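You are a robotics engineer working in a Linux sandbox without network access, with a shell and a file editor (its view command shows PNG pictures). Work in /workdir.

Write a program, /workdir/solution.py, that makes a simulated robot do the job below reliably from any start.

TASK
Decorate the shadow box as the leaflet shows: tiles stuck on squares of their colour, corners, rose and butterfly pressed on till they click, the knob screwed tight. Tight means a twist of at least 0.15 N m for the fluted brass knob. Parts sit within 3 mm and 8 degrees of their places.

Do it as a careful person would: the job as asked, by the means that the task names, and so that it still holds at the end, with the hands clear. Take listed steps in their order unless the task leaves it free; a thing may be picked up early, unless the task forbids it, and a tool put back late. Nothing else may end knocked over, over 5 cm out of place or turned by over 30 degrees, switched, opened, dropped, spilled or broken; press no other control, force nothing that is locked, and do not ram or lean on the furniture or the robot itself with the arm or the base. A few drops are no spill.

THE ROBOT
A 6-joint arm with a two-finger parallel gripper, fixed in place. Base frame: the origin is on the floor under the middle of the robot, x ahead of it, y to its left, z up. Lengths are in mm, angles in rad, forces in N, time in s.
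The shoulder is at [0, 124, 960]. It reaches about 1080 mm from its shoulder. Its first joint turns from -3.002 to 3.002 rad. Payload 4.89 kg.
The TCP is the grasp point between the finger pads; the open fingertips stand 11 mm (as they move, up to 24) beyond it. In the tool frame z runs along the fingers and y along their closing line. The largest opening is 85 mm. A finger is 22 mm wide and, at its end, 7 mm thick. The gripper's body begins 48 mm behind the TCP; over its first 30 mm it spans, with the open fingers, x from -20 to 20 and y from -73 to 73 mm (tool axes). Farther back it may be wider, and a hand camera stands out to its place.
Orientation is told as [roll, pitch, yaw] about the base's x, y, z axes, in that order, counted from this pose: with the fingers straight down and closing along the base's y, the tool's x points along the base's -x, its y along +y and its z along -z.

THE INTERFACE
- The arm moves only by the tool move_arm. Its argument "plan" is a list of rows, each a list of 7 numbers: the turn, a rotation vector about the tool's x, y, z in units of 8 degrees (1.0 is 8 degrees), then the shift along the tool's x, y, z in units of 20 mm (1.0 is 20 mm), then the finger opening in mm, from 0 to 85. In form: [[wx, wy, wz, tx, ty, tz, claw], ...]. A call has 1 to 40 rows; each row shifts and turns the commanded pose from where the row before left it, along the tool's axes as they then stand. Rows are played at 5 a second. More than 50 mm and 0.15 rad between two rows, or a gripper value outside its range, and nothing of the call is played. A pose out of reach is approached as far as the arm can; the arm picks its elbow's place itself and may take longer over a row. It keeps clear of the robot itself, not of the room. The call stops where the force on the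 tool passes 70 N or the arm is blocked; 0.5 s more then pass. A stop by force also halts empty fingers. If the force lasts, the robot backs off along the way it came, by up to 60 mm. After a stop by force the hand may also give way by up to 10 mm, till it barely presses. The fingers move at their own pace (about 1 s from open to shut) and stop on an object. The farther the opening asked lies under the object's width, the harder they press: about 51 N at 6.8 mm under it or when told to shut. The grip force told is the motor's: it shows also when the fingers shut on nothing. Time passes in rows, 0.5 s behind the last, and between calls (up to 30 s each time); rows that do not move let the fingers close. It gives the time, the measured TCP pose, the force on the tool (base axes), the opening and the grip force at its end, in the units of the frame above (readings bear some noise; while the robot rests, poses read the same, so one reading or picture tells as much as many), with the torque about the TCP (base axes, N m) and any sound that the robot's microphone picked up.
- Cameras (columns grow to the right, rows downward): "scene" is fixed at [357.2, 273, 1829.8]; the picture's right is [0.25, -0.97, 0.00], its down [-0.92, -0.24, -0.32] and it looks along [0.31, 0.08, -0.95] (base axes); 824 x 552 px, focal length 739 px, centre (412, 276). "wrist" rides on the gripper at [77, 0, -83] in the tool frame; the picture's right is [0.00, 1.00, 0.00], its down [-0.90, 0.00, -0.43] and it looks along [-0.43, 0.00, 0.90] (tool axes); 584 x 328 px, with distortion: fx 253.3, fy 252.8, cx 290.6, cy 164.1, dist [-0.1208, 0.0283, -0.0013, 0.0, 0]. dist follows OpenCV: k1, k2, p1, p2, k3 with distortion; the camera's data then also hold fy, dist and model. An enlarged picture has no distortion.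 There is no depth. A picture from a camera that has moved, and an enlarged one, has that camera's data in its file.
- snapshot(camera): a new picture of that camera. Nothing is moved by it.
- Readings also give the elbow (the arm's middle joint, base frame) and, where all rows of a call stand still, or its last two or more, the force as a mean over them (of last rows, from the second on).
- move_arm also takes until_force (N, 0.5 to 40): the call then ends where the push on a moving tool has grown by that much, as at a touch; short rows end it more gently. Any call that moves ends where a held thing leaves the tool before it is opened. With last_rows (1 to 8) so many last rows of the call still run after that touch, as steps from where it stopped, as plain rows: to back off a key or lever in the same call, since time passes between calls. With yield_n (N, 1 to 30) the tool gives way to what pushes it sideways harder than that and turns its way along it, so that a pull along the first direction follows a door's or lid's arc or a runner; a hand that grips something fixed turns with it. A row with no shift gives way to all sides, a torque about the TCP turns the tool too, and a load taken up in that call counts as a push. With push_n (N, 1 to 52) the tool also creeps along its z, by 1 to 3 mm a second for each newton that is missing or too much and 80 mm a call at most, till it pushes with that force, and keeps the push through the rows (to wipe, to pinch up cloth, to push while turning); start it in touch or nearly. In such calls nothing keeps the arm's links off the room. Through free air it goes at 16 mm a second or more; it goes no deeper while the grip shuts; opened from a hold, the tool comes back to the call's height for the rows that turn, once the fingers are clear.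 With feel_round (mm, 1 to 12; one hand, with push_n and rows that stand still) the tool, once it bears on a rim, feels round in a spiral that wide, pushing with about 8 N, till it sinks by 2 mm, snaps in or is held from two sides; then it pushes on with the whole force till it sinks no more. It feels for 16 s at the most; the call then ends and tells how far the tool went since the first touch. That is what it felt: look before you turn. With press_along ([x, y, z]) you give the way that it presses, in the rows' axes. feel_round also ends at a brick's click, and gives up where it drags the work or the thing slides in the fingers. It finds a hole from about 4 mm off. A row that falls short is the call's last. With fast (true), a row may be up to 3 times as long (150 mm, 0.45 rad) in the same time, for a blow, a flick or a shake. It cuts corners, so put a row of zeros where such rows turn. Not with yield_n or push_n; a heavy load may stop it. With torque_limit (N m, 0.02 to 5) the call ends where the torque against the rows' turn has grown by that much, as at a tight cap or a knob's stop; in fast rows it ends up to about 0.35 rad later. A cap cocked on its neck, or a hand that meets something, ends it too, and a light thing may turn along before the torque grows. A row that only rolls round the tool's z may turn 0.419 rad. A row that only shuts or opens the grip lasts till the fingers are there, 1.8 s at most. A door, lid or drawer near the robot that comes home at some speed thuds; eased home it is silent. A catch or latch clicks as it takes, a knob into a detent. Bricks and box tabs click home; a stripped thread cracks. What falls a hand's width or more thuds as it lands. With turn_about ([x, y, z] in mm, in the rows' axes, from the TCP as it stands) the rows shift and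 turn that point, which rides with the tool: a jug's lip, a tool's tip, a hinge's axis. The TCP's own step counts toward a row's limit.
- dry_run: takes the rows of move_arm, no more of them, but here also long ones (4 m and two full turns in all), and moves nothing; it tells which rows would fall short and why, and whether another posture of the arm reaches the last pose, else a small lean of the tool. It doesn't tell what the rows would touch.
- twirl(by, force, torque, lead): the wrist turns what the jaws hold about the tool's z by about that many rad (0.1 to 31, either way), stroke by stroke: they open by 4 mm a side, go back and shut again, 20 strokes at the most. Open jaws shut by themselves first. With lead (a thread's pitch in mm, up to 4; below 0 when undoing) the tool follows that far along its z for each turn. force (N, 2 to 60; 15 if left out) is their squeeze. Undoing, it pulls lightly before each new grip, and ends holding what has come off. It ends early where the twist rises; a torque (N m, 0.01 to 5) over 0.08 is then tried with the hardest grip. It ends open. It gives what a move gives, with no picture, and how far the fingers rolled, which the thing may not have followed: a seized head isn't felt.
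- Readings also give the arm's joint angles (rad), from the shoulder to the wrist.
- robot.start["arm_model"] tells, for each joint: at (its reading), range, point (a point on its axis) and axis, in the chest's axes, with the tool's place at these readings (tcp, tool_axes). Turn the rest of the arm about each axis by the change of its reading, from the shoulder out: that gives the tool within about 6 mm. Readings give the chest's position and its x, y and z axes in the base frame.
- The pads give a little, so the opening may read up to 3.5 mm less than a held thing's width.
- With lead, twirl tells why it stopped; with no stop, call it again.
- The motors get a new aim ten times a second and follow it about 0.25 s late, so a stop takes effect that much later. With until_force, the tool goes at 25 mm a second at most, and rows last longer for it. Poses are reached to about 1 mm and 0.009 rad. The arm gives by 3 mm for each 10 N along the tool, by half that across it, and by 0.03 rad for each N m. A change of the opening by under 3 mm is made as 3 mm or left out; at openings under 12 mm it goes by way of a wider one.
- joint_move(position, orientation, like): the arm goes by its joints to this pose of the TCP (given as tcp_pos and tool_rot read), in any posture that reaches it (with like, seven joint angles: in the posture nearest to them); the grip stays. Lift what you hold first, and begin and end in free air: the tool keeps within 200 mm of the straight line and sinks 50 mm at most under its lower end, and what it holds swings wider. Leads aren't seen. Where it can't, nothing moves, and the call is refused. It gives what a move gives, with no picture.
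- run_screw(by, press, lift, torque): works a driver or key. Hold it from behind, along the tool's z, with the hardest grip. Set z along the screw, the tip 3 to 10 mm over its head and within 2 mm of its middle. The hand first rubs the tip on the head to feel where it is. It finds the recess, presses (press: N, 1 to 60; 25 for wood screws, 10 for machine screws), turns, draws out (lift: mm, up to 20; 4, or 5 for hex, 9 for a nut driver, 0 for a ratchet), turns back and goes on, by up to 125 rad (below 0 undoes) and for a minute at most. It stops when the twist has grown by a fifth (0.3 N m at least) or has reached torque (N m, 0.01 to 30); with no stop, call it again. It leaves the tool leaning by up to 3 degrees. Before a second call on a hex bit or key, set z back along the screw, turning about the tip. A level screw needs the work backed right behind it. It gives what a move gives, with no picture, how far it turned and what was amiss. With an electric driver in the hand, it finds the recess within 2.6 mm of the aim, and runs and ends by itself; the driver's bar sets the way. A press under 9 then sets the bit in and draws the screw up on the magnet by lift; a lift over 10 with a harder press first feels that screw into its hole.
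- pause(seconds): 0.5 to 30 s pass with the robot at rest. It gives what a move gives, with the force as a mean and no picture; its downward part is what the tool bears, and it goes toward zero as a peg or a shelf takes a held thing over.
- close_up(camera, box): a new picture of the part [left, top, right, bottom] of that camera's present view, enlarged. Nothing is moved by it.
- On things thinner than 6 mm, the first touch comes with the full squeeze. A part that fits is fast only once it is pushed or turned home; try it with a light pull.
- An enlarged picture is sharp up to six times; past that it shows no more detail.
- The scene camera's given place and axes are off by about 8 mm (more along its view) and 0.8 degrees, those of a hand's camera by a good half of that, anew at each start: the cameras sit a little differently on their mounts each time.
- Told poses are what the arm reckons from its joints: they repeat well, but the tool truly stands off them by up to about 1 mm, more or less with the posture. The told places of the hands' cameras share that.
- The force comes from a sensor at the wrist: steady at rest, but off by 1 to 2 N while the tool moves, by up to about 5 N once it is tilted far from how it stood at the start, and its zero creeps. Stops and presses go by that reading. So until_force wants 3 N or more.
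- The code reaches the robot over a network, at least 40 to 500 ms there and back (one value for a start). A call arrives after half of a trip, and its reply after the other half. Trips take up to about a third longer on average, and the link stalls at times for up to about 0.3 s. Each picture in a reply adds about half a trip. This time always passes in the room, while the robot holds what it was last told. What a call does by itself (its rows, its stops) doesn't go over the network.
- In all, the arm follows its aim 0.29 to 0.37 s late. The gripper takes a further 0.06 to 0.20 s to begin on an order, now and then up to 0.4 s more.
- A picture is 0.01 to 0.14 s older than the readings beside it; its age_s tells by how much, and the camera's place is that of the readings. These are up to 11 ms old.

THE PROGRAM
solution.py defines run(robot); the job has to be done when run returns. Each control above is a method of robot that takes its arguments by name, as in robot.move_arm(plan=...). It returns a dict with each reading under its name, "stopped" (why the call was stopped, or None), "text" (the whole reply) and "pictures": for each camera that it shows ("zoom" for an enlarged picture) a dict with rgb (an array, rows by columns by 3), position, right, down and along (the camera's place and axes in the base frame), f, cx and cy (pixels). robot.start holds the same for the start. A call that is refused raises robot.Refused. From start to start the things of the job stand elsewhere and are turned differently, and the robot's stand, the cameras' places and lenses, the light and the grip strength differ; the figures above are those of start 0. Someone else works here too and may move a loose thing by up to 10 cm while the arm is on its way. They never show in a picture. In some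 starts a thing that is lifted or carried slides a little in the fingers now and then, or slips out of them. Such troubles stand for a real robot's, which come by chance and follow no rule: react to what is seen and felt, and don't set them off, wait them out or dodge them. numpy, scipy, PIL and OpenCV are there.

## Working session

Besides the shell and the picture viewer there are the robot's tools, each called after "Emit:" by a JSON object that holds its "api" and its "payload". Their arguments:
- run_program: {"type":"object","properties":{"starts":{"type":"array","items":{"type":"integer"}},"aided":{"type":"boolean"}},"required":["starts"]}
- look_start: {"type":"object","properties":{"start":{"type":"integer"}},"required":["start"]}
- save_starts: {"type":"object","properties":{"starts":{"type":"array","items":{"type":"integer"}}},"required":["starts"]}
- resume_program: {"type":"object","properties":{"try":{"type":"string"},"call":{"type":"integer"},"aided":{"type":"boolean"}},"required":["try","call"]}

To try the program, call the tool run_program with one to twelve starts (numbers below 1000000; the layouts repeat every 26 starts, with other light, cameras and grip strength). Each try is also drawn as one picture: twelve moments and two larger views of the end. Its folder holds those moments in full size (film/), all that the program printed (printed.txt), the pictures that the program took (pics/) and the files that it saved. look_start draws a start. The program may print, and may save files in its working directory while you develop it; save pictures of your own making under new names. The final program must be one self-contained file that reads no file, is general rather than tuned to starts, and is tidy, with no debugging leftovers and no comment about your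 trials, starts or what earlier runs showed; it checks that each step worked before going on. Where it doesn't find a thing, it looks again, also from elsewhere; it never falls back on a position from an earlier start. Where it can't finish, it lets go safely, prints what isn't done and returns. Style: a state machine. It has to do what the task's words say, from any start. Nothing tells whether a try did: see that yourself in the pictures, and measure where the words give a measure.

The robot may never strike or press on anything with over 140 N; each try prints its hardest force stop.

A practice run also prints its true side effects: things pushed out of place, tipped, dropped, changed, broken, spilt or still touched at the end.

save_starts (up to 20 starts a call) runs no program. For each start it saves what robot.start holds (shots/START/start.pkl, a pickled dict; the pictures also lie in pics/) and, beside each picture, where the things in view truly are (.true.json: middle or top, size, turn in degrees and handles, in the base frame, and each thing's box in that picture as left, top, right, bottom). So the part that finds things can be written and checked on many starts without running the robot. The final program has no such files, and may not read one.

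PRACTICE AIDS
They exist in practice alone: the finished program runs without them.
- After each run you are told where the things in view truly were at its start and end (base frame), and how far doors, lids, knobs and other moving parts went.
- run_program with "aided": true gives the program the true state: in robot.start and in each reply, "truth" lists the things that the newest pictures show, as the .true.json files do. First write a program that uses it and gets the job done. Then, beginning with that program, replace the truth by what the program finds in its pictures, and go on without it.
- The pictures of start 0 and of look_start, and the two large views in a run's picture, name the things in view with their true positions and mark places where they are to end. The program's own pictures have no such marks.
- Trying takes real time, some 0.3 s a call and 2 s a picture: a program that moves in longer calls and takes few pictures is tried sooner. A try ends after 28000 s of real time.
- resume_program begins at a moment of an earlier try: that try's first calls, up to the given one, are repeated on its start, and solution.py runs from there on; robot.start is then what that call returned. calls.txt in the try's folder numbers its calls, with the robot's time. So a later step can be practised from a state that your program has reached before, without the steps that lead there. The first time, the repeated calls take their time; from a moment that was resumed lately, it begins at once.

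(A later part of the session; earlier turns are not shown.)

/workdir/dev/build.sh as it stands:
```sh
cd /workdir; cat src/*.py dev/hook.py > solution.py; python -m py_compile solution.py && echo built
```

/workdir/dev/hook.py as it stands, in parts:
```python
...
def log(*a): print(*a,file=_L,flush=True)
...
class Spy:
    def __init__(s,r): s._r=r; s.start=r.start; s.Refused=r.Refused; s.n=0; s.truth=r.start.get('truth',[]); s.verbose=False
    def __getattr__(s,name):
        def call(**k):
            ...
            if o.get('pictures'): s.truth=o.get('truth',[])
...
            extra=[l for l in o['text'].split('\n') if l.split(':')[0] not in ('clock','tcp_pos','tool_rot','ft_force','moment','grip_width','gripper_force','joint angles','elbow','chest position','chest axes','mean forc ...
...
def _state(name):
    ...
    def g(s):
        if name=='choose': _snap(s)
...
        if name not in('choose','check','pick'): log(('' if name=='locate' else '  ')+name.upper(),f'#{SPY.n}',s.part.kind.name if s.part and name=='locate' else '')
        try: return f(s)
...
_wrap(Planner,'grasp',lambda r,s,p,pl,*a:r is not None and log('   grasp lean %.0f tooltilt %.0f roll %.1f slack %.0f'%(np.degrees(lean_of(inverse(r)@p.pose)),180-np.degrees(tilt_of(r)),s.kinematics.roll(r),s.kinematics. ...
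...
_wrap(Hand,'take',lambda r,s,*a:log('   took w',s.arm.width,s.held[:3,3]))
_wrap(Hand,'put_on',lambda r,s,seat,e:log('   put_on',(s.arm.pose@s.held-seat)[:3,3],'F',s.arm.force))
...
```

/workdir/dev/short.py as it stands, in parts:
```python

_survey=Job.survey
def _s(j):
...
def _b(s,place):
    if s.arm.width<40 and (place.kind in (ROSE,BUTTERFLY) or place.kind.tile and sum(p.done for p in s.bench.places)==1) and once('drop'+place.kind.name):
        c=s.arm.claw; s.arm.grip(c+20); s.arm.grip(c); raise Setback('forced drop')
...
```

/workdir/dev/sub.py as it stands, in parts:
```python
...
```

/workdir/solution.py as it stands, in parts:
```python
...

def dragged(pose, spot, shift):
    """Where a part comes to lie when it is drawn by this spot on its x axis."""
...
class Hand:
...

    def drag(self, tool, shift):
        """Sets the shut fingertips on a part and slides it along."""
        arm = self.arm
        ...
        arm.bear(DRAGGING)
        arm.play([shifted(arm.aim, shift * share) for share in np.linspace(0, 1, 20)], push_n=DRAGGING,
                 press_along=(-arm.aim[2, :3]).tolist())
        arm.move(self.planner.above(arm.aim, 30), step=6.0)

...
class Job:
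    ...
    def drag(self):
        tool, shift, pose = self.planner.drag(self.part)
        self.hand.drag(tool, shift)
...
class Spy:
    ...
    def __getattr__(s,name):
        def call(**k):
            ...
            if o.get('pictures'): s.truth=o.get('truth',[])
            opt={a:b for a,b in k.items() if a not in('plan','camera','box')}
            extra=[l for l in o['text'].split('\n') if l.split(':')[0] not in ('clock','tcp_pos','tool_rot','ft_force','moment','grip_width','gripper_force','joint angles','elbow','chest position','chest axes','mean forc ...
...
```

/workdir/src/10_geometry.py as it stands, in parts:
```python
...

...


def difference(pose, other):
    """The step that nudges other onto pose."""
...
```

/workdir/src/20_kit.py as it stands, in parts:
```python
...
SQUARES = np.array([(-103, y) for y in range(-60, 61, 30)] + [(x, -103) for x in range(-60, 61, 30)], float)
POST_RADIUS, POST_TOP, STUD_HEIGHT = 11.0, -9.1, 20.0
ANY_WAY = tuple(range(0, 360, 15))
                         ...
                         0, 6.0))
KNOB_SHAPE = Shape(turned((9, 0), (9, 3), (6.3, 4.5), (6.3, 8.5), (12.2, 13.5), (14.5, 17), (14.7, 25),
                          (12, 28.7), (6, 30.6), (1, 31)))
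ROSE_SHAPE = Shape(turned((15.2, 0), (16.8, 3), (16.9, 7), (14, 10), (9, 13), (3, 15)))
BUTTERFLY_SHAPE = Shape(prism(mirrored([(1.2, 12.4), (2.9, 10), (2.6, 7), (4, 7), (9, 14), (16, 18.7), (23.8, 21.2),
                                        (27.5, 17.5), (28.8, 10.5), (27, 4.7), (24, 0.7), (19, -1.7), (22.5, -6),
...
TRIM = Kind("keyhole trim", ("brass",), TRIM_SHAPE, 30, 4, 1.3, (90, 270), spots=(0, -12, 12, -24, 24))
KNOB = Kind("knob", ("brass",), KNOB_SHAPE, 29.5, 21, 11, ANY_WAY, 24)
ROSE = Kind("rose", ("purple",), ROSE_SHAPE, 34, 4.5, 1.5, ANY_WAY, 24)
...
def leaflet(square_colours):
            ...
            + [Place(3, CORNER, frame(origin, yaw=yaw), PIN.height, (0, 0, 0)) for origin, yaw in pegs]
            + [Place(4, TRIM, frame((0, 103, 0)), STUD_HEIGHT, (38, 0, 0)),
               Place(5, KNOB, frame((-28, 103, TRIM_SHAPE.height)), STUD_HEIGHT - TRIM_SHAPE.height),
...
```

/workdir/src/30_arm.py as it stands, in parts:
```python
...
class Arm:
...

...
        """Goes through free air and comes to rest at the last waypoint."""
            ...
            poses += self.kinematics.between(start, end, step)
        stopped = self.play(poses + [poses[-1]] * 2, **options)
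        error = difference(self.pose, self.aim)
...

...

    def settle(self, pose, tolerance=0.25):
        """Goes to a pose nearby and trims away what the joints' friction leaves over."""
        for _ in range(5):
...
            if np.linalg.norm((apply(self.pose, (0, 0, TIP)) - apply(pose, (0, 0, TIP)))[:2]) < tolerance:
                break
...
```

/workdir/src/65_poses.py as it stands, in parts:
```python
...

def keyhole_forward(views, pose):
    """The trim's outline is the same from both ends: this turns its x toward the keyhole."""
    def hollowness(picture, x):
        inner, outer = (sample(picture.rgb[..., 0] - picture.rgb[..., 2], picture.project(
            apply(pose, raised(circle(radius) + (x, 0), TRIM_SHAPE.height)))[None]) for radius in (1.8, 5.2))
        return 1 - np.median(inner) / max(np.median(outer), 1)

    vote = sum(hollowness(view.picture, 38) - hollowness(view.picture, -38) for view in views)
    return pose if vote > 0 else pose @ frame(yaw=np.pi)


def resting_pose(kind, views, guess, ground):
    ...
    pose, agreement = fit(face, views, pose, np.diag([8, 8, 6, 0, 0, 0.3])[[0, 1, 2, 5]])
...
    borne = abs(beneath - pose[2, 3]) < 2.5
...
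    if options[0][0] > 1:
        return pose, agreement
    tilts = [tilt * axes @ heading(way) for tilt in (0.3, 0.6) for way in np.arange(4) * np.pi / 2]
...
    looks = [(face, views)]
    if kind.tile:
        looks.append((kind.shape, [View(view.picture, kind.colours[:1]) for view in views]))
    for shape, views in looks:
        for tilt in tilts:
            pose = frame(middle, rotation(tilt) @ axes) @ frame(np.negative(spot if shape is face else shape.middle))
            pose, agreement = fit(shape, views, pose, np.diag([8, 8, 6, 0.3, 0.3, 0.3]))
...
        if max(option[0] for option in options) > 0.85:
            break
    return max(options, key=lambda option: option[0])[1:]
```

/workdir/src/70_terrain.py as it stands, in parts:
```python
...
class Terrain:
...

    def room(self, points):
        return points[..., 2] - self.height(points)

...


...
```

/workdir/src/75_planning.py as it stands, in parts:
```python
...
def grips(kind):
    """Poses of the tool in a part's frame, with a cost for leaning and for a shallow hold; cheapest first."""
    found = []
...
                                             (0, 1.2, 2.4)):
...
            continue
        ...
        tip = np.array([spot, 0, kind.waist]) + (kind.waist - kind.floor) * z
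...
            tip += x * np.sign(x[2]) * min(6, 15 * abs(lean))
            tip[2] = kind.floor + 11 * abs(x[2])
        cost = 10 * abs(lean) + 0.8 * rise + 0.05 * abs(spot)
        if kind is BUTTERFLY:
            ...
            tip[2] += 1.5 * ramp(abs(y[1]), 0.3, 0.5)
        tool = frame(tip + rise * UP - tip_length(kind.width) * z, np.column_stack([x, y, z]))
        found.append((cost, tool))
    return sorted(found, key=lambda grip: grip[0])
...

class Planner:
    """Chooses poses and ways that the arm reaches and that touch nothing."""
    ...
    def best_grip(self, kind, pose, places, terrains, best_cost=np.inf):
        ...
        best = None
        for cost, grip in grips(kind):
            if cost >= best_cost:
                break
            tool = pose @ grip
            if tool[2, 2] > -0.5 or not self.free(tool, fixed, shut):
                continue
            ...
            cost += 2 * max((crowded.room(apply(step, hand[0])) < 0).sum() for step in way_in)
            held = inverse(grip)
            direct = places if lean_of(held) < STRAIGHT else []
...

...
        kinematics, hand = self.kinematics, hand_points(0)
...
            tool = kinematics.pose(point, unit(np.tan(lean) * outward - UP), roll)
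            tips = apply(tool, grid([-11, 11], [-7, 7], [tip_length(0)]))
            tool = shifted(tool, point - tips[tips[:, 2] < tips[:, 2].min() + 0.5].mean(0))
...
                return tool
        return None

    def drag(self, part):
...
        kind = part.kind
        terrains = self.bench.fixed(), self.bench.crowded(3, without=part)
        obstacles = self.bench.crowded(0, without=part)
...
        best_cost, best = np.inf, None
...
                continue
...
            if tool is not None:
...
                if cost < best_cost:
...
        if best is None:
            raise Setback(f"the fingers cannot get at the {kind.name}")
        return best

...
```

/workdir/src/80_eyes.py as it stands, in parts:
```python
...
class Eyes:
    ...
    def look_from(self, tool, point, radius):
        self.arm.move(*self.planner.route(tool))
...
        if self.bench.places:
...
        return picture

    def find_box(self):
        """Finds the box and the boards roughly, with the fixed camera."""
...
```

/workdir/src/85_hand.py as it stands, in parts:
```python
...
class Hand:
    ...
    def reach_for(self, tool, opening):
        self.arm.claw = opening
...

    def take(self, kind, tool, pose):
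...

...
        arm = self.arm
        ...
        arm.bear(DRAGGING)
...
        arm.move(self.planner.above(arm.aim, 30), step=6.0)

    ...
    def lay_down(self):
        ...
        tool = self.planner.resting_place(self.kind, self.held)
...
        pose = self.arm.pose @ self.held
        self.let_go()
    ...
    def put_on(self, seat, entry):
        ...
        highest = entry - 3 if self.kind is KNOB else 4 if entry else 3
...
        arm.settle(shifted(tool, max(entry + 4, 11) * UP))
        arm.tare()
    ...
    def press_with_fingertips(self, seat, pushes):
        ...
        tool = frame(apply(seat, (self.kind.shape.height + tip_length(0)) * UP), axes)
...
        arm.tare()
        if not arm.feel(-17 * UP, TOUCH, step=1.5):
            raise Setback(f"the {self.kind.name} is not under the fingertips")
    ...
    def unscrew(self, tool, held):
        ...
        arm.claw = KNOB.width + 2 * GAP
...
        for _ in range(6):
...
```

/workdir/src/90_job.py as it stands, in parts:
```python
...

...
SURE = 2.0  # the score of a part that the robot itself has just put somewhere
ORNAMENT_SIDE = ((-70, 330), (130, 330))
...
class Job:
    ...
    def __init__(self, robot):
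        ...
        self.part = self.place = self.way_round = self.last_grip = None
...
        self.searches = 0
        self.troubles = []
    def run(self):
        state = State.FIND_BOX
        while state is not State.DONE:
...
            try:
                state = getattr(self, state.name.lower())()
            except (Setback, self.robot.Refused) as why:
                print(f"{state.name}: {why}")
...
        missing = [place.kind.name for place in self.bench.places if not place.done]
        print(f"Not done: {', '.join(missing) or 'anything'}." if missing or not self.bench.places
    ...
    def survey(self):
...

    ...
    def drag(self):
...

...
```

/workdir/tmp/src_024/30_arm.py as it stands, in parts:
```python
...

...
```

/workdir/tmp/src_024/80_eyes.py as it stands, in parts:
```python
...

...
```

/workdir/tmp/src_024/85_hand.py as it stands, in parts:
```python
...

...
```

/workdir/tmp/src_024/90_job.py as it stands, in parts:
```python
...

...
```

View /workdir/tmp/a.png

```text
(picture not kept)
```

```bash
cd /workdir; python3 - <<'E'
exec(open('dev/sub.py').read())
sub('30', '''    def move(self, *waypoints, step=42.0):''','''    def move(self, *waypoints, step=42.0, **options):''',
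'self.play(poses + [poses[-1]] * 2)','self.play(poses + [poses[-1]] * 2, **options)',
'''    def settle(self''','''    def approach(self, pose):
        """Goes slowly to a pose close to things, and stops if it meets one."""
        self.move(pose, step=5.0, until_force=12)

    def settle(self''',
'            self.move(pose, step=10.0)\n','            self.approach(pose)\n')
sub('65', ('    beneath = ground.height(',None),
'''    beneath = ground.height(apply(pose, np.vstack([kind.shape.widest * share for share in (0.2, 0.7, 1.15)])))
    borne = abs(beneath - pose[2, 3]) < 2.5
    options = [(agreement + (0.25 if borne.all() else 0.08 if borne.any() else -0.15), pose, agreement)]
    if options[0][0] > 1:
        return pose, agreement
    tilts = [tilt * axes @ heading(way) for tilt in (0.3, 0.6) for way in np.arange(4) * np.pi / 2]
    if kind in (KNOB, ROSE):
        tilts += [tilt * heading(way) for tilt in (1.57, 2.2, 2.9) for way in np.arange(8) * np.pi / 4]
    looks = [(face, views)]
    if kind.tile:
        looks.append((kind.shape, [View(view.picture, kind.colours[:1]) for view in views]))
    for shape, views in looks:
        for tilt in tilts:
            pose = frame(middle, rotation(tilt) @ axes) @ frame(np.negative(spot if shape is face else shape.middle))
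            pose, agreement = fit(shape, views, pose, np.diag([8, 8, 6, 0.3, 0.3, 0.3]))
            lowest = apply(pose, kind.shape.corners)[:, 2].min()
            sunk, afloat = ramp(beneath.min() - lowest, 2, 7), ramp(lowest - beneath.max(), 2, 7)
            options.append((agreement - 0.3 * sunk - 0.1 * afloat, pose, agreement))
        if max(option[0] for option in options) > 0.85:
            break
    return max(options, key=lambda option: option[0])[1:]


''')
sub('70', '''    def room(self, points):
        return points[..., 2] - self.height(points)
''','''    def room(self, points):
        return points[..., 2] - self.height(points)

    def level_round(self, points):
        """How far round each point the ground is level."""
        steps = cv2.morphologyEx(self.cells, cv2.MORPH_GRADIENT, np.ones((3, 3)))
        return ndimage.distance_transform_edt(steps < 0.1)[tuple(self.index(points).T)]
''')
sub('75', ('def dragged(','class Planner:'),'',
"np.radians(np.arange(-130, 131, 5))","np.radians(np.arange(-180, 180, 5))",
"if abs(lean) > 1.3 and kind is not KNOB:","if abs(lean) > 1.3 and kind not in (KNOB, ROSE):",
'''        if kind is not KNOB:
            tip += x''','''        if abs(lean) <= 1.3 and kind is not KNOB:
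            tip += x''',
('    def fingertips_on(',None),
'''    def fingertips_on(self, point, step, terrain):
        """The most upright tool pose in which the shut fingertips can touch a point and take it a step along."""
        kinematics, hand = self.kinematics, hand_points(0)
        for lean, side, roll in product(np.arange(0, 1.1, 0.15), (0, 0.7, -0.7), (0, 0.8, -0.8, 1.6, -1.6, 2.4, -2.4)):
            outward = rotation(UP * (side - step[5] / 2)) @ kinematics.outward(point)
            tool = kinematics.pose(point, unit(np.tan(lean) * outward - UP), roll)
            tips = apply(tool, grid([-11, 11], [-7, 7], [tip_length(0)]))
            tool = shifted(tool, point - tips[tips[:, 2] < tips[:, 2].min() + 0.5].mean(0))
            if all(self.free(shifted(slid(tool, point, step * share), up * UP), terrain, hand)
                   for share, up in ((0, 1), (1, 1), (0.5, 1), (0, 20))):
                return tool
        return None

    def drag(self, part):
        """How to slide a part to where the fingers can get at it: the tool's pose, the spot touched, its step."""
        kind = part.kind
        terrains = self.bench.fixed(), self.bench.crowded(3, without=part)
        obstacles = self.bench.crowded(0, without=part)
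        spots, turns = ((-40, 0, 40), (0, -0.4, 0.4, -0.8, 0.8)) if kind is TRIM else ((0,), (0,))
        best_cost, best = np.inf, None
        for length, turn, spot, way in product((25, 45), turns, spots, np.radians(ANY_WAY[::2])):
            point = apply(part.pose, (spot, 0, kind.shape.height))
            step = np.r_[length * heading(way), turn * UP]
            sweep = [slid(part.pose, point, step * share) for share in (0.25, 0.5, 0.75, 1)]
            rim = np.array([apply(pose, kind.shape.points[::4]) for pose in sweep])
            cost = length / 15 + 2 * abs(turn) + 30 * np.clip(-obstacles.room(rim) - 1.5, 0, 10).mean()
            if cost >= min(best_cost, 30) or not self.bench.on_table(sweep[-1][:3, 3], 25):
                continue
            tool = self.fingertips_on(point, step, obstacles)
            if tool is not None:
                still_no_grip = np.linalg.norm(sweep[-1][:3, 3] - self.kinematics.base) / 5
                cost += self.best_grip(kind, sweep[-1], [], terrains, min(best_cost, still_no_grip))[0]
                if cost < best_cost:
                    best_cost, best = cost, (tool, point, step)
        if best is None:
            raise Setback(f"the fingers cannot get at the {kind.name}")
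        return best

    def clear_spots(self, kind, near, terrain):
        """Spots of level ground in easy reach on which a part may be laid, best first."""
        bench, kinematics = self.bench, self.kinematics
        local = grid(np.arange(-120, 81, 12), np.arange(-440, 441, 12), [0])
        spots = apply(bench.desk, local)
        spots[:, 2] = terrain.height(spots)
        level = terrain.level_round(spots)
        costs = (np.linalg.norm(spots - near, axis=1) + abs(local[:, 0] + 30)
                 + 25 * np.maximum(max(kind.shape.radius + 10, 45) - level, 0))
        return [spots[k] for k in np.argsort(costs)
                if level[k] > kind.width / 2 + 3 and not bench.over_box(spots[k])
                and spots[k, 2] < bench.desk[2, 3] + BOARD_HEIGHT + 1
                and kinematics.slack(kinematics.pose(spots[k] + 40 * UP, -UP, 0)) > 25]

    def resting_place(self, kind, held):
        """A tool pose that lays the held part down upright, else tilted so that it tips upright, else on its side."""
        kinematics, terrain = self.kinematics, self.bench.crowded(4)
        hand = hand_points(kind.width + 2 * GAP)
        spots = self.clear_spots(kind, (self.arm.pose @ held)[:3, 3], terrain)[:120:3]
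        hinge = unit(np.cross(inverse(held)[:3, 2], -UP))
        tilts = (0, 0.15, np.pi / 2) if kind is KNOB else (0, 0.5, 0.9, 1.05, np.pi / 2)
        for tilt, spot in product(tilts, spots):
            options = []
            for yaw in np.radians(ANY_WAY):
                pose = frame(axes=rotation(UP * yaw) @ rotation(hinge * tilt))
                under = np.r_[apply(pose, kind.shape.middle)[:2], apply(pose, kind.shape.corners)[:, 2].min()]
                pose = shifted(pose, spot - under)
                tool = pose @ inverse(held)
                if (tool[2, 2] < -0.25 and np.ptp(terrain.height(apply(pose, kind.shape.points))) < 0.1
                        and all(self.free(shifted(tool, up * UP), terrain, hand) for up in (3, HOVER))):
                    options.append((abs(kinematics.roll(tool)) + 5 * pose[:3, 2] @ kinematics.outward(spot), tool))
            if options:
                return min(options, key=lambda option: option[0])[1]
        raise Setback(f"there is no room to lay the {kind.name} down")


''')
sub('10','''def difference(''','''def slid(pose, point, step):
    """The pose carried along as a point is shifted by step[:3] and turned by step[3:]."""
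    return nudged(frame(point), step) @ shifted(pose, -point)


def difference(''')
sub('80', '''        return self.camera.look(point, radius)

    def find_box(''','''        picture = self.camera.look(point, radius)
        if self.bench.places:
            picture.hide(apply(self.bench.desk, (LEAFLET[:, None] + ball(6)).reshape(-1, 3)))
        return picture

    def find_box(''',
'''        picture.hide(apply(bench.desk, (LEAFLET[:, None] + ball(6)).reshape(-1, 3)))
''','')
sub('85', '''        self.arm.move(*self.planner.route(tool @ frame((0, 0, -HOVER))), tool @ frame((0, 0, -24)))
''','''        self.carry(tool @ frame((0, 0, -HOVER)))
        self.arm.approach(tool @ frame((0, 0, -24)))
''',
'''    def drag(self, tool, shift):
        """Sets the shut fingertips on a part and slides it along."""''','''    def drag(self, tool, point, step):
        """Sets the shut fingertips on a point of a part and slides it along."""''',
'''        arm.play([shifted(arm.aim, shift * share) for share in np.linspace(0, 1, 20)], push_n=DRAGGING,
                 press_along=(-arm.aim[2, :3]).tolist())
''','''        arm.play([slid(arm.aim, point, step * share) for share in np.linspace(0, 1, 24)],
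                 push_n=DRAGGING, press_along=(-arm.aim[2, :3]).tolist())
''',
'''        self.carry(shifted(tool, 14 * UP))
        self.arm.feel(-22 * UP, TOUCH, step=1.2)
''','''        self.carry(shifted(tool, 35 * UP))
        self.arm.approach(shifted(tool, 10 * UP))
        self.arm.feel(-20 * UP, TOUCH, step=1.2)
''',
'''        arm.move(shifted(tool, (entry + 18) * UP), step=15.0)
''','''        arm.approach(shifted(tool, (entry + 18) * UP))
''',
'arm.move(shifted(tool, 9 * UP), step=8.0)','arm.approach(shifted(tool, 13 * UP))',
'arm.feel(-13 * UP, TOUCH, step=1.5)','arm.feel(-17 * UP, TOUCH, step=1.5)',
'arm.move(tool, step=8.0)','arm.approach(tool)')
sub('90','PATIENCE = 20\n','PATIENCE = 130  # states gone through for one place before giving up\n',
'''        self.setbacks = 0
''','''        self.effort = 0
''',
('        while state is not State.DONE:','        missing = '),
'''        while state is not State.DONE:
            self.effort += 1
            if self.effort > PATIENCE:
                state = State.LEAVE
            try:
                state = getattr(self, state.name.lower())()
            except (Setback, self.robot.Refused) as why:
                print(f"{state.name}: {why}")
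                state = State.DONE if state is State.LEAVE else State.RECOVER
''',
'self.setbacks = self.searches = 0','self.effort = self.searches = 0',
('        tool, shift, pose = self.planner.drag','        return State.CHOOSE'),
'''        part = self.part
        tool, point, step = self.planner.drag(part)
        self.hand.drag(tool, point, step)
        self.troubles.append(Part(part.kind, part.pose))
        part.pose, part.score = slid(part.pose, point, step), SURE
''')
sub('dev/hook.py',("_wrap(Planner,'drag'","_wrap(Hand,'take'"),'''_wrap(Planner,'drag',lambda r,s,p:log('   drag tooltilt %.0f'%(180-np.degrees(tilt_of(r[0]))),r[2],'to',slid(p.pose,*r[1:])[:3,3]))
''',
"        if name=='choose': _snap(s)\n","        if name=='choose': _snap(s)\n        if time.time()-_T0>CAP: raise RuntimeError('real time cap')\n",
"_T={}\n","_T={}; _T0=time.time(); CAP=5400\n",
"opt={a:b for a,b in k.items() if a not in('plan','camera','box')}","opt={a:round(float(b),2) for a,b in k.items() if a not in('plan','camera','box','press_along')}")
E
cat > dev/t13.py <<'E'
exec(open('/workdir/dev/lib.py').read())
for r,i,at in (('136',46,336),('137',49,361),('132',78,560),('133',76,519),('140',77,519),('142',82,600)):
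    d,arm,b,P=setup('024_start'+r,at); f=d['fits'][i]; kind=[k for k in KINDS if k.name==f['kind']][0]
    part=min(b.loose,key=lambda p:np.linalg.norm(p.pose[:3,3]-f['pose'][:3,3])); t1=time.time(); part.pose=f['pose']
    tool,pt,step=P.drag(part); t2=time.time(); part.pose=slid(part.pose,pt,step); g2=P.grasp(part,[])
    print(r,kind.name,'drag tilt %.0f roll %.1f'%(180-np.degrees(tilt_of(tool)),arm.kinematics.roll(tool)),'at',apply(inverse(f['pose']),pt).round(),step.round(1),'then',g2 is not None and round(180-np.degrees(tilt_of(g2))),'t %.1f'%(t2-t1))
E
python3 dev/t13.py
cat > dev/t14.py <<'E'
exec(open('/workdir/dev/lib.py').read())
def pic(r,call,d):
    f=picfile(r,call); j=json.load(open(f[:-3]+'json')); j['rgb']=cv2.imread(f)[...,::-1]; return Picture(j,d['C'],d['white'])
ims=[];names=[]
for s,kind,calls,at in (('137',KNOB,(194,196),(895,-81,730)),('137',KNOB,(204,206),(877,-4,730)),('137',KNOB,(219,221),(897,-64,730)),('137',KNOB,(250,252),(892,-65,730)),('136',ROSE,(402,404),(733,603,738)),('136',ROSE,(420,422),(676,406,738)),('136',ROSE,(436,438),(666,572,738))):
    d,arm,b,P=setup('024_start'+s); b.loose=[]; V=[View(pic('025_start'+s,c,d),kind.face[1]) for c in calls]; t=time.time()
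    pose,a=resting_pose(kind,V,frame(at),b.ground()); t1=time.time(); part=Part(kind,pose); g=P.grasp(part,[]); t2=time.time()
    msg=''
    if g is not None:
        held=inverse(g)@pose; tool=P.resting_place(kind,held); msg='grip tilt %.0f lean %.0f; lay tilt %.0f part %.0f roll %.1f'%(180-np.degrees(tilt_of(g)),np.degrees(lean_of(held)),180-np.degrees(tilt_of(tool)),np.degrees(tilt_of(tool@held)),arm.kinematics.roll(tool))
    print(s,calls,'%.2f'%a,pose[:3,3],'tilt %.0f'%np.degrees(tilt_of(pose)),msg,'t %.0f %.0f %.0f'%(t1-t,t2-t1,time.time()-t2))
    ims.append(overlay(V[0],kind.shape,pose,1.2,210)); names.append(str(calls))
montage(ims,'tmp/a.png',7,0,names)
E
python3 dev/t14.py
```

```text
136 teal tile drag tilt 9 roll -1.6 at [-0.  0.  9.] [ -0. -45.   0.   0.   0.   0.] then 0 t 1.0
137 pink tile drag tilt 9 roll -1.6 at [-0.  0.  9.] [-22.5 -39.    0.    0.    0.    0. ] then 0 t 1.1
132 keyhole trim drag tilt 26 roll 2.4 at [-40.   0.   6.] [ -0.  -25.    0.    0.    0.    0.4] then 12 t 30.2
133 keyhole trim drag tilt 34 roll 0.8 at [40.  0.  6.] [-12.5 -21.7   0.    0.    0.    0.4] then 18 t 27.0
140 keyhole trim drag tilt 34 roll 2.4 at [0. 0. 6.] [-12.5 -21.7   0.    0.    0.    0.4] then 16 t 23.3
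142 keyhole trim drag tilt 34 roll 1.6 at [40.  0.  6.] [ -0.  -25.    0.    0.    0.    0.8] then 50 t 16.7
137 (194, 196) 0.88 [895.56 -81.3  729.59] tilt 0 grip tilt 0 lean 0; lay tilt 0 part 0 roll -0.1 t 0 1 0Traceback (most recent call last):
  File "/workdir/dev/t14.py", line 10, in <module>
    held=inverse(g)@pose; tool=P.resting_place(kind,held); msg='grip tilt %.0f lean %.0f; lay tilt %.0f part %.0f roll %.1f'%(180-np.degrees(tilt_of(g)),np.degrees(lean_of(held)),180-np.degrees(tilt_of(tool)),np.degrees(tilt_of(tool@held)),arm.kinematics.roll(tool))
                               ~~~~~~~~~~~~~~~^^^^^^^^^^^
  File "/workdir/src/75_planning.py", line 215, in resting_place
    raise Setback(f"there is no room to lay the {kind.name} down")
Setback: there is no room to lay the knob down
```

```bash
cd /workdir; python3 - <<'E'
exec(open('/workdir/dev/sub.py').read())
sub('dev/t14.py',"        held=inverse(g)@pose; tool=P.resting_place(kind,held);","        held=inverse(g)@pose\n        try: tool=P.resting_place(kind,held)\n        except Setback: tool=g; print('NO ROOM')\n       ")
E
python3 dev/t14.py
```

```text
137 (194, 196) 0.88 [895.56 -81.3  729.59] tilt 0 grip tilt 0 lean 0; lay tilt 0 part 0 roll -0.1 t 0 1 0
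NO ROOM
137 (204, 206) 0.75 [871.33  -5.69 763.  ] tilt 176 grip tilt 11 lean 165; lay tilt 11 part 176 roll 0.5 t 5 0 1
NO ROOM
137 (219, 221) 0.78 [888.56 -64.9  762.25] tilt 176 grip tilt 6 lean 170; lay tilt 6 part 176 roll 0.9 t 5 0 0
NO ROOM
137 (250, 252) 0.75 [885.36 -64.53 763.15] tilt 175 grip tilt 10 lean 165; lay tilt 10 part 175 roll 0.7 t 5 0 1
136 (402, 404) 0.67 [733.15 603.05 739.57] tilt 0 grip tilt 0 lean 0; lay tilt 0 part 0 roll 0.1 t 4 1 0
NO ROOM
136 (420, 422) 0.90 [677.27 405.53 753.04] tilt 173 grip tilt 38 lean 145; lay tilt 38 part 173 roll 2.5 t 4 0 1
136 (436, 438) 0.74 [666.63 572.1  743.47] tilt 12 grip tilt 12 lean 0; lay tilt 0 part 0 roll 0.1 t 4 1 0
```

View /workdir/tmp/a.png

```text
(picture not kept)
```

```bash
cd /workdir; cat > dev/t15.py <<'E'
exec(open('/workdir/dev/lib.py').read())
def pic(r,call,d):
    f=picfile(r,call); j=json.load(open(f[:-3]+'json')); j['rgb']=cv2.imread(f)[...,::-1]; return Picture(j,d['C'],d['white'])
kind=globals()[sys.argv[1]]; cases=[]
for r in sorted(glob.glob('runs/024*')):
    d=pickle.load(open(r+'/data.pkl','rb'))
    for f in [f for f in d['fits'] if f.get('kind')==kind.name and f['agree']>0.62 and tilt_of(f['pose'])<0.01][:1]:
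        z=d['desk'][2,3]; z+=8*(f['pose'][2,3]-z>4); cases.append((views_of(f),f['pose'],z,False))
if kind is KNOB: extra=(('137',(204,206),(871,-5.7),0,1),('137',(219,221),(888.5,-65),0,1)); P=np.array([(9,0),(9,3),(6.3,4.5),(6.3,8.5),(12.2,13.5),(14.5,17),(14.7,25),(12,28.7),(6,30.6),(1,31)],float)
else: extra=(('136',(402,404),(733,603),8,0),('136',(436,438),(666.6,572),8,1)); P=np.array([(15.2,0),(16.8,3),(16.9,7),(14,10),(9,13),(3,15)],float)
for s,calls,xy,h,flip in extra:
    d=RUN('024_start'+s); cases.append(([View(pic('025_start'+s,c,d),kind.face[1]) for c in calls],frame((*xy,0),np.diag([1,-1,-1.]) if flip else None),d['desk'][2,3]+h,flip))
def resid(P,state=None):
    S=Shape(turned(*P)); out=[];ag=[]
    for V,pose,z,flip in cases:
        pose[2,3]=z+S.height*flip
        q,a=fit(S,V,pose,np.diag([8,8,0.3,0.2*flip+1e-4,0.2*flip+1e-4,1e-4]),1.0); ag.append(a)
        out.append(np.mean([v.agreement(S,q) for v in V])*(1+flip))
    return np.mean(out),np.array(ag)
best,ag=resid(P); print(len(cases),ag)
for st in (1,0.5):
    for i in range(len(P)-1,-1,-1):
        for j in (0,1):
            for sg in (1,-1):
                while (i,j)!=(0,1):
                    Q=P.copy(); Q[i,j]+=sg*st*(0.6 if j==0 else 1)
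                    if (np.diff(Q[:,1])<=0).any() or Q[:,0].min()<1: break
                    v,a=resid(Q)
                    if v<best+0.002: break
                    best,ag,P=v,a,Q
print(ag,P.round(1).tolist())
E
(timeout 560 python3 dev/t15.py KNOB > tmp/k.txt &) ; timeout 560 python3 dev/t15.py ROSE; sleep 100; cat tmp/k.txt
```

```text
5 [0.61 0.69 0.66 0.6  0.68]
[1.   1.   0.99 1.   0.99] [[15.2, 0.0], [17.1, 2.0], [17.2, 8.0], [14.0, 10.0], [9.0, 13.0], [3.0, 15.5]]
10 [0.92 0.92 0.94 0.96 0.94 0.86 0.95 0.85 0.54 0.58]
[0.96 0.96 0.95 0.98 0.96 0.91 0.92 0.94 0.96 0.98] [[8.4, 0.0], [9.0, 3.0], [6.3, 4.5], [6.3, 8.5], [12.2, 13.5], [14.5, 17.5], [14.7, 24.0], [12.3, 28.7], [6.0, 30.6], [1.0, 33.0]]
```

```bash
cd /workdir; python3 - <<'E'
exec(open('dev/sub.py').read())
sub('20',('KNOB_SHAPE = ','BUTTERFLY_SHAPE'),'''KNOB_SHAPE = Shape(turned((8.5, 0), (9, 3), (6.3, 4.5), (6.3, 8.5), (12.2, 13.5), (14.5, 17.5), (14.7, 24),
                          (12.3, 28.7), (6, 31), (1, 33)))
ROSE_SHAPE = Shape(turned((15.2, 0), (17.1, 2), (17.2, 8), (14, 10), (9, 13), (3, 15.3)))
''','KNOB_SHAPE, 29.5, 21, 11,','KNOB_SHAPE, 29.5, 21, 13,')
sub('90','if excess > (4.5 if kind is KNOB else 2.5):','if excess > 2.8:')
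sub('75',('    """Poses of the tool in a part','        if abs(lean) > 1.3'),
'''    """Poses of the tool in a part's frame, each with a lift off the ground and a cost; cheapest first."""
    found = []
    rises = (0, 2.5, 5, 7) if kind is KNOB else (0, 1.2, 2.4)
    for closing, lean, spot, rise in product(kind.closings, np.radians(np.arange(-180, 180, 5)), kind.spots, rises):
''',
'frame(tip + rise * UP - tip_length','frame(tip - tip_length','found.append((cost, tool))','found.append((cost, tool, rise))',
'cost = 10 * abs(lean) + 0.8 * rise +','cost = 10 * abs(lean) + 2 * rise / rises[-1] +',
'for cost, grip in grips(kind):','for cost, grip, rise in grips(kind):',
'''            tool = pose @ grip
            if tool[2, 2] > -0.5 or''','''            tool = shifted(pose @ grip, rise * UP)
            if tool[2, 2] > -0.4 or''',
'held = inverse(grip)','held = inverse(tool) @ pose')
sub('65','''def keyhole_forward(views, pose):
    """The trim's outline is the same from both ends: this turns its x toward the keyhole."""
    def hollowness(picture, x):
        inner, outer = (sample(picture.rgb[..., 0] - picture.rgb[..., 2], picture.project(
            apply(pose, raised(circle(radius) + (x, 0), TRIM_SHAPE.height)))[None]) for radius in (1.8, 5.2))
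        return 1 - np.median(inner) / max(np.median(outer), 1)

    vote = sum(hollowness(view.picture, 38) - hollowness(view.picture, -38) for view in views)
    return pose if vote > 0 else pose @ frame(yaw=np.pi)
''','''def hollowness(views, pose):
    """How much duller it is at a pose's origin than just round it, as at a hole."""
    def vividness(picture, radius):
        red, _, blue = sample(picture.rgb, picture.project(apply(pose, raised(circle(radius), 0)))[None])[0].T
        return max(np.median(abs(red - blue)), 1)

    return np.mean([1 - vividness(view.picture, 1.6) / vividness(view.picture, 5.4) for view in views])


def keyhole_forward(views, pose):
    """The trim's outline is the same from both ends: this turns its x toward the keyhole."""
    return max((pose, pose @ frame(yaw=np.pi)),
               key=lambda way: hollowness(views, way @ frame((KEYHOLE, 0, TRIM_SHAPE.height))))
''',
'''            options.append((agreement - 0.3 * sunk - 0.1 * afloat, pose, agreement))
''','''            hole = ramp(hollowness(views, pose), 0.2, 0.5) - 0.5 if tilt_of(pose) > 2.5 else 0
            options.append((agreement - 0.3 * sunk - 0.1 * afloat + 0.4 * hole, pose, agreement))
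''')
sub('20','STUD_HEIGHT, (38, 0, 0))','STUD_HEIGHT, (KEYHOLE, 0, 0))','POST_RADIUS, POST_TOP, STUD_HEIGHT = 11.0, -9.1, 20.0','POST_RADIUS, POST_TOP, STUD_HEIGHT, KEYHOLE = 11.0, -9.1, 20.0, 38.0')
E
python3 dev/t14.py; python3 - <<'E'
exec(open('/workdir/dev/lib.py').read())
o=[]
for r in sorted(glob.glob('runs/02[45]*/data.pkl')):
    for f in pickle.load(open(r,'rb'))['fits']:
        if f.get('kind')==TRIM.name and f['agree']>0.6 and f['truth']:
            p=f['pose'] if abs(wrap(yaw_of(f['pose'])-np.radians(f['truth']['yaw'])))<1 else f['pose']@frame(yaw=np.pi); V=views_of(f)
            o.append([hollowness(V,p@frame((x,0,6))) for x in (38,-38)])
print(np.array(o).T)
E
```

```text
137 (194, 196) 0.91 [895.57 -81.38 729.86] tilt 0 grip tilt 0 lean 0; lay tilt 0 part 0 roll -0.1 t 0 1 0
137 (204, 206) 0.97 [872.39  -6.58 762.41] tilt 180 grip tilt 60 lean 120; lay tilt 30 part 90 roll 2.9 t 4 0 0
137 (219, 221) 0.97 [888.98 -65.82 762.1 ] tilt 179 grip tilt 61 lean 120; lay tilt 30 part 90 roll 2.9 t 5 0 0
137 (250, 252) 0.98 [886.25 -65.83 762.62] tilt 179 grip tilt 61 lean 120; lay tilt 30 part 90 roll 2.9 t 5 0 0
136 (402, 404) 1.00 [733.31 603.1  738.05] tilt 0 grip tilt 0 lean 0; lay tilt 0 part 0 roll 0.1 t 0 1 0
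136 (420, 422) 0.92 [677.26 406.57 751.83] tilt 176 grip tilt 33 lean 145; lay tilt 55 part 90 roll 0.9 t 4 0 0
136 (436, 438) 0.99 [666.34 570.82 753.66] tilt 179 grip tilt 65 lean 115; lay tilt 25 part 90 roll 1.8 t 4 0 1
[[ 0.76  0.72  0.78  0.77  0.84  0.81  0.51  0.74  0.77  0.85  0.77  0.23  0.71  0.62  0.65  0.79  0.61  0.69  0.78  0.8   0.65  0.59  0.57]
 [-0.14 -0.07 -0.22 -0.09 -0.09 -0.16 -0.01 -0.04 -0.18 -0.23 -0.07  0.01  0.   -0.09 -0.16 -0.15 -0.06 -0.08 -0.05 -0.1  -0.14 -0.05 -0.02]]
```

```bash
cd /workdir; python3 - <<'E'
exec(open('dev/sub.py').read())
sub('75','(0, 0.5, 0.9, 1.05, np.pi / 2)','(0, 0.5, 0.9, 1.05, 1.15, 1.25, np.pi / 2)')
sub('dev/short.py',"(place.kind in (ROSE,BUTTERFLY) or place.kind.tile and sum(p.done for p in s.bench.places)==1)","place.kind is ROSE","_survey=Job.survey","CAP=2400\n_survey=Job.survey")
E
sh dev/build.sh; cat dev/short.py >> solution.py; python3 -c "import solution"; python3 -m pyflakes solution.py 2>&1 | head -5
```

```text
built
python3.13: No module named pyflakes
```

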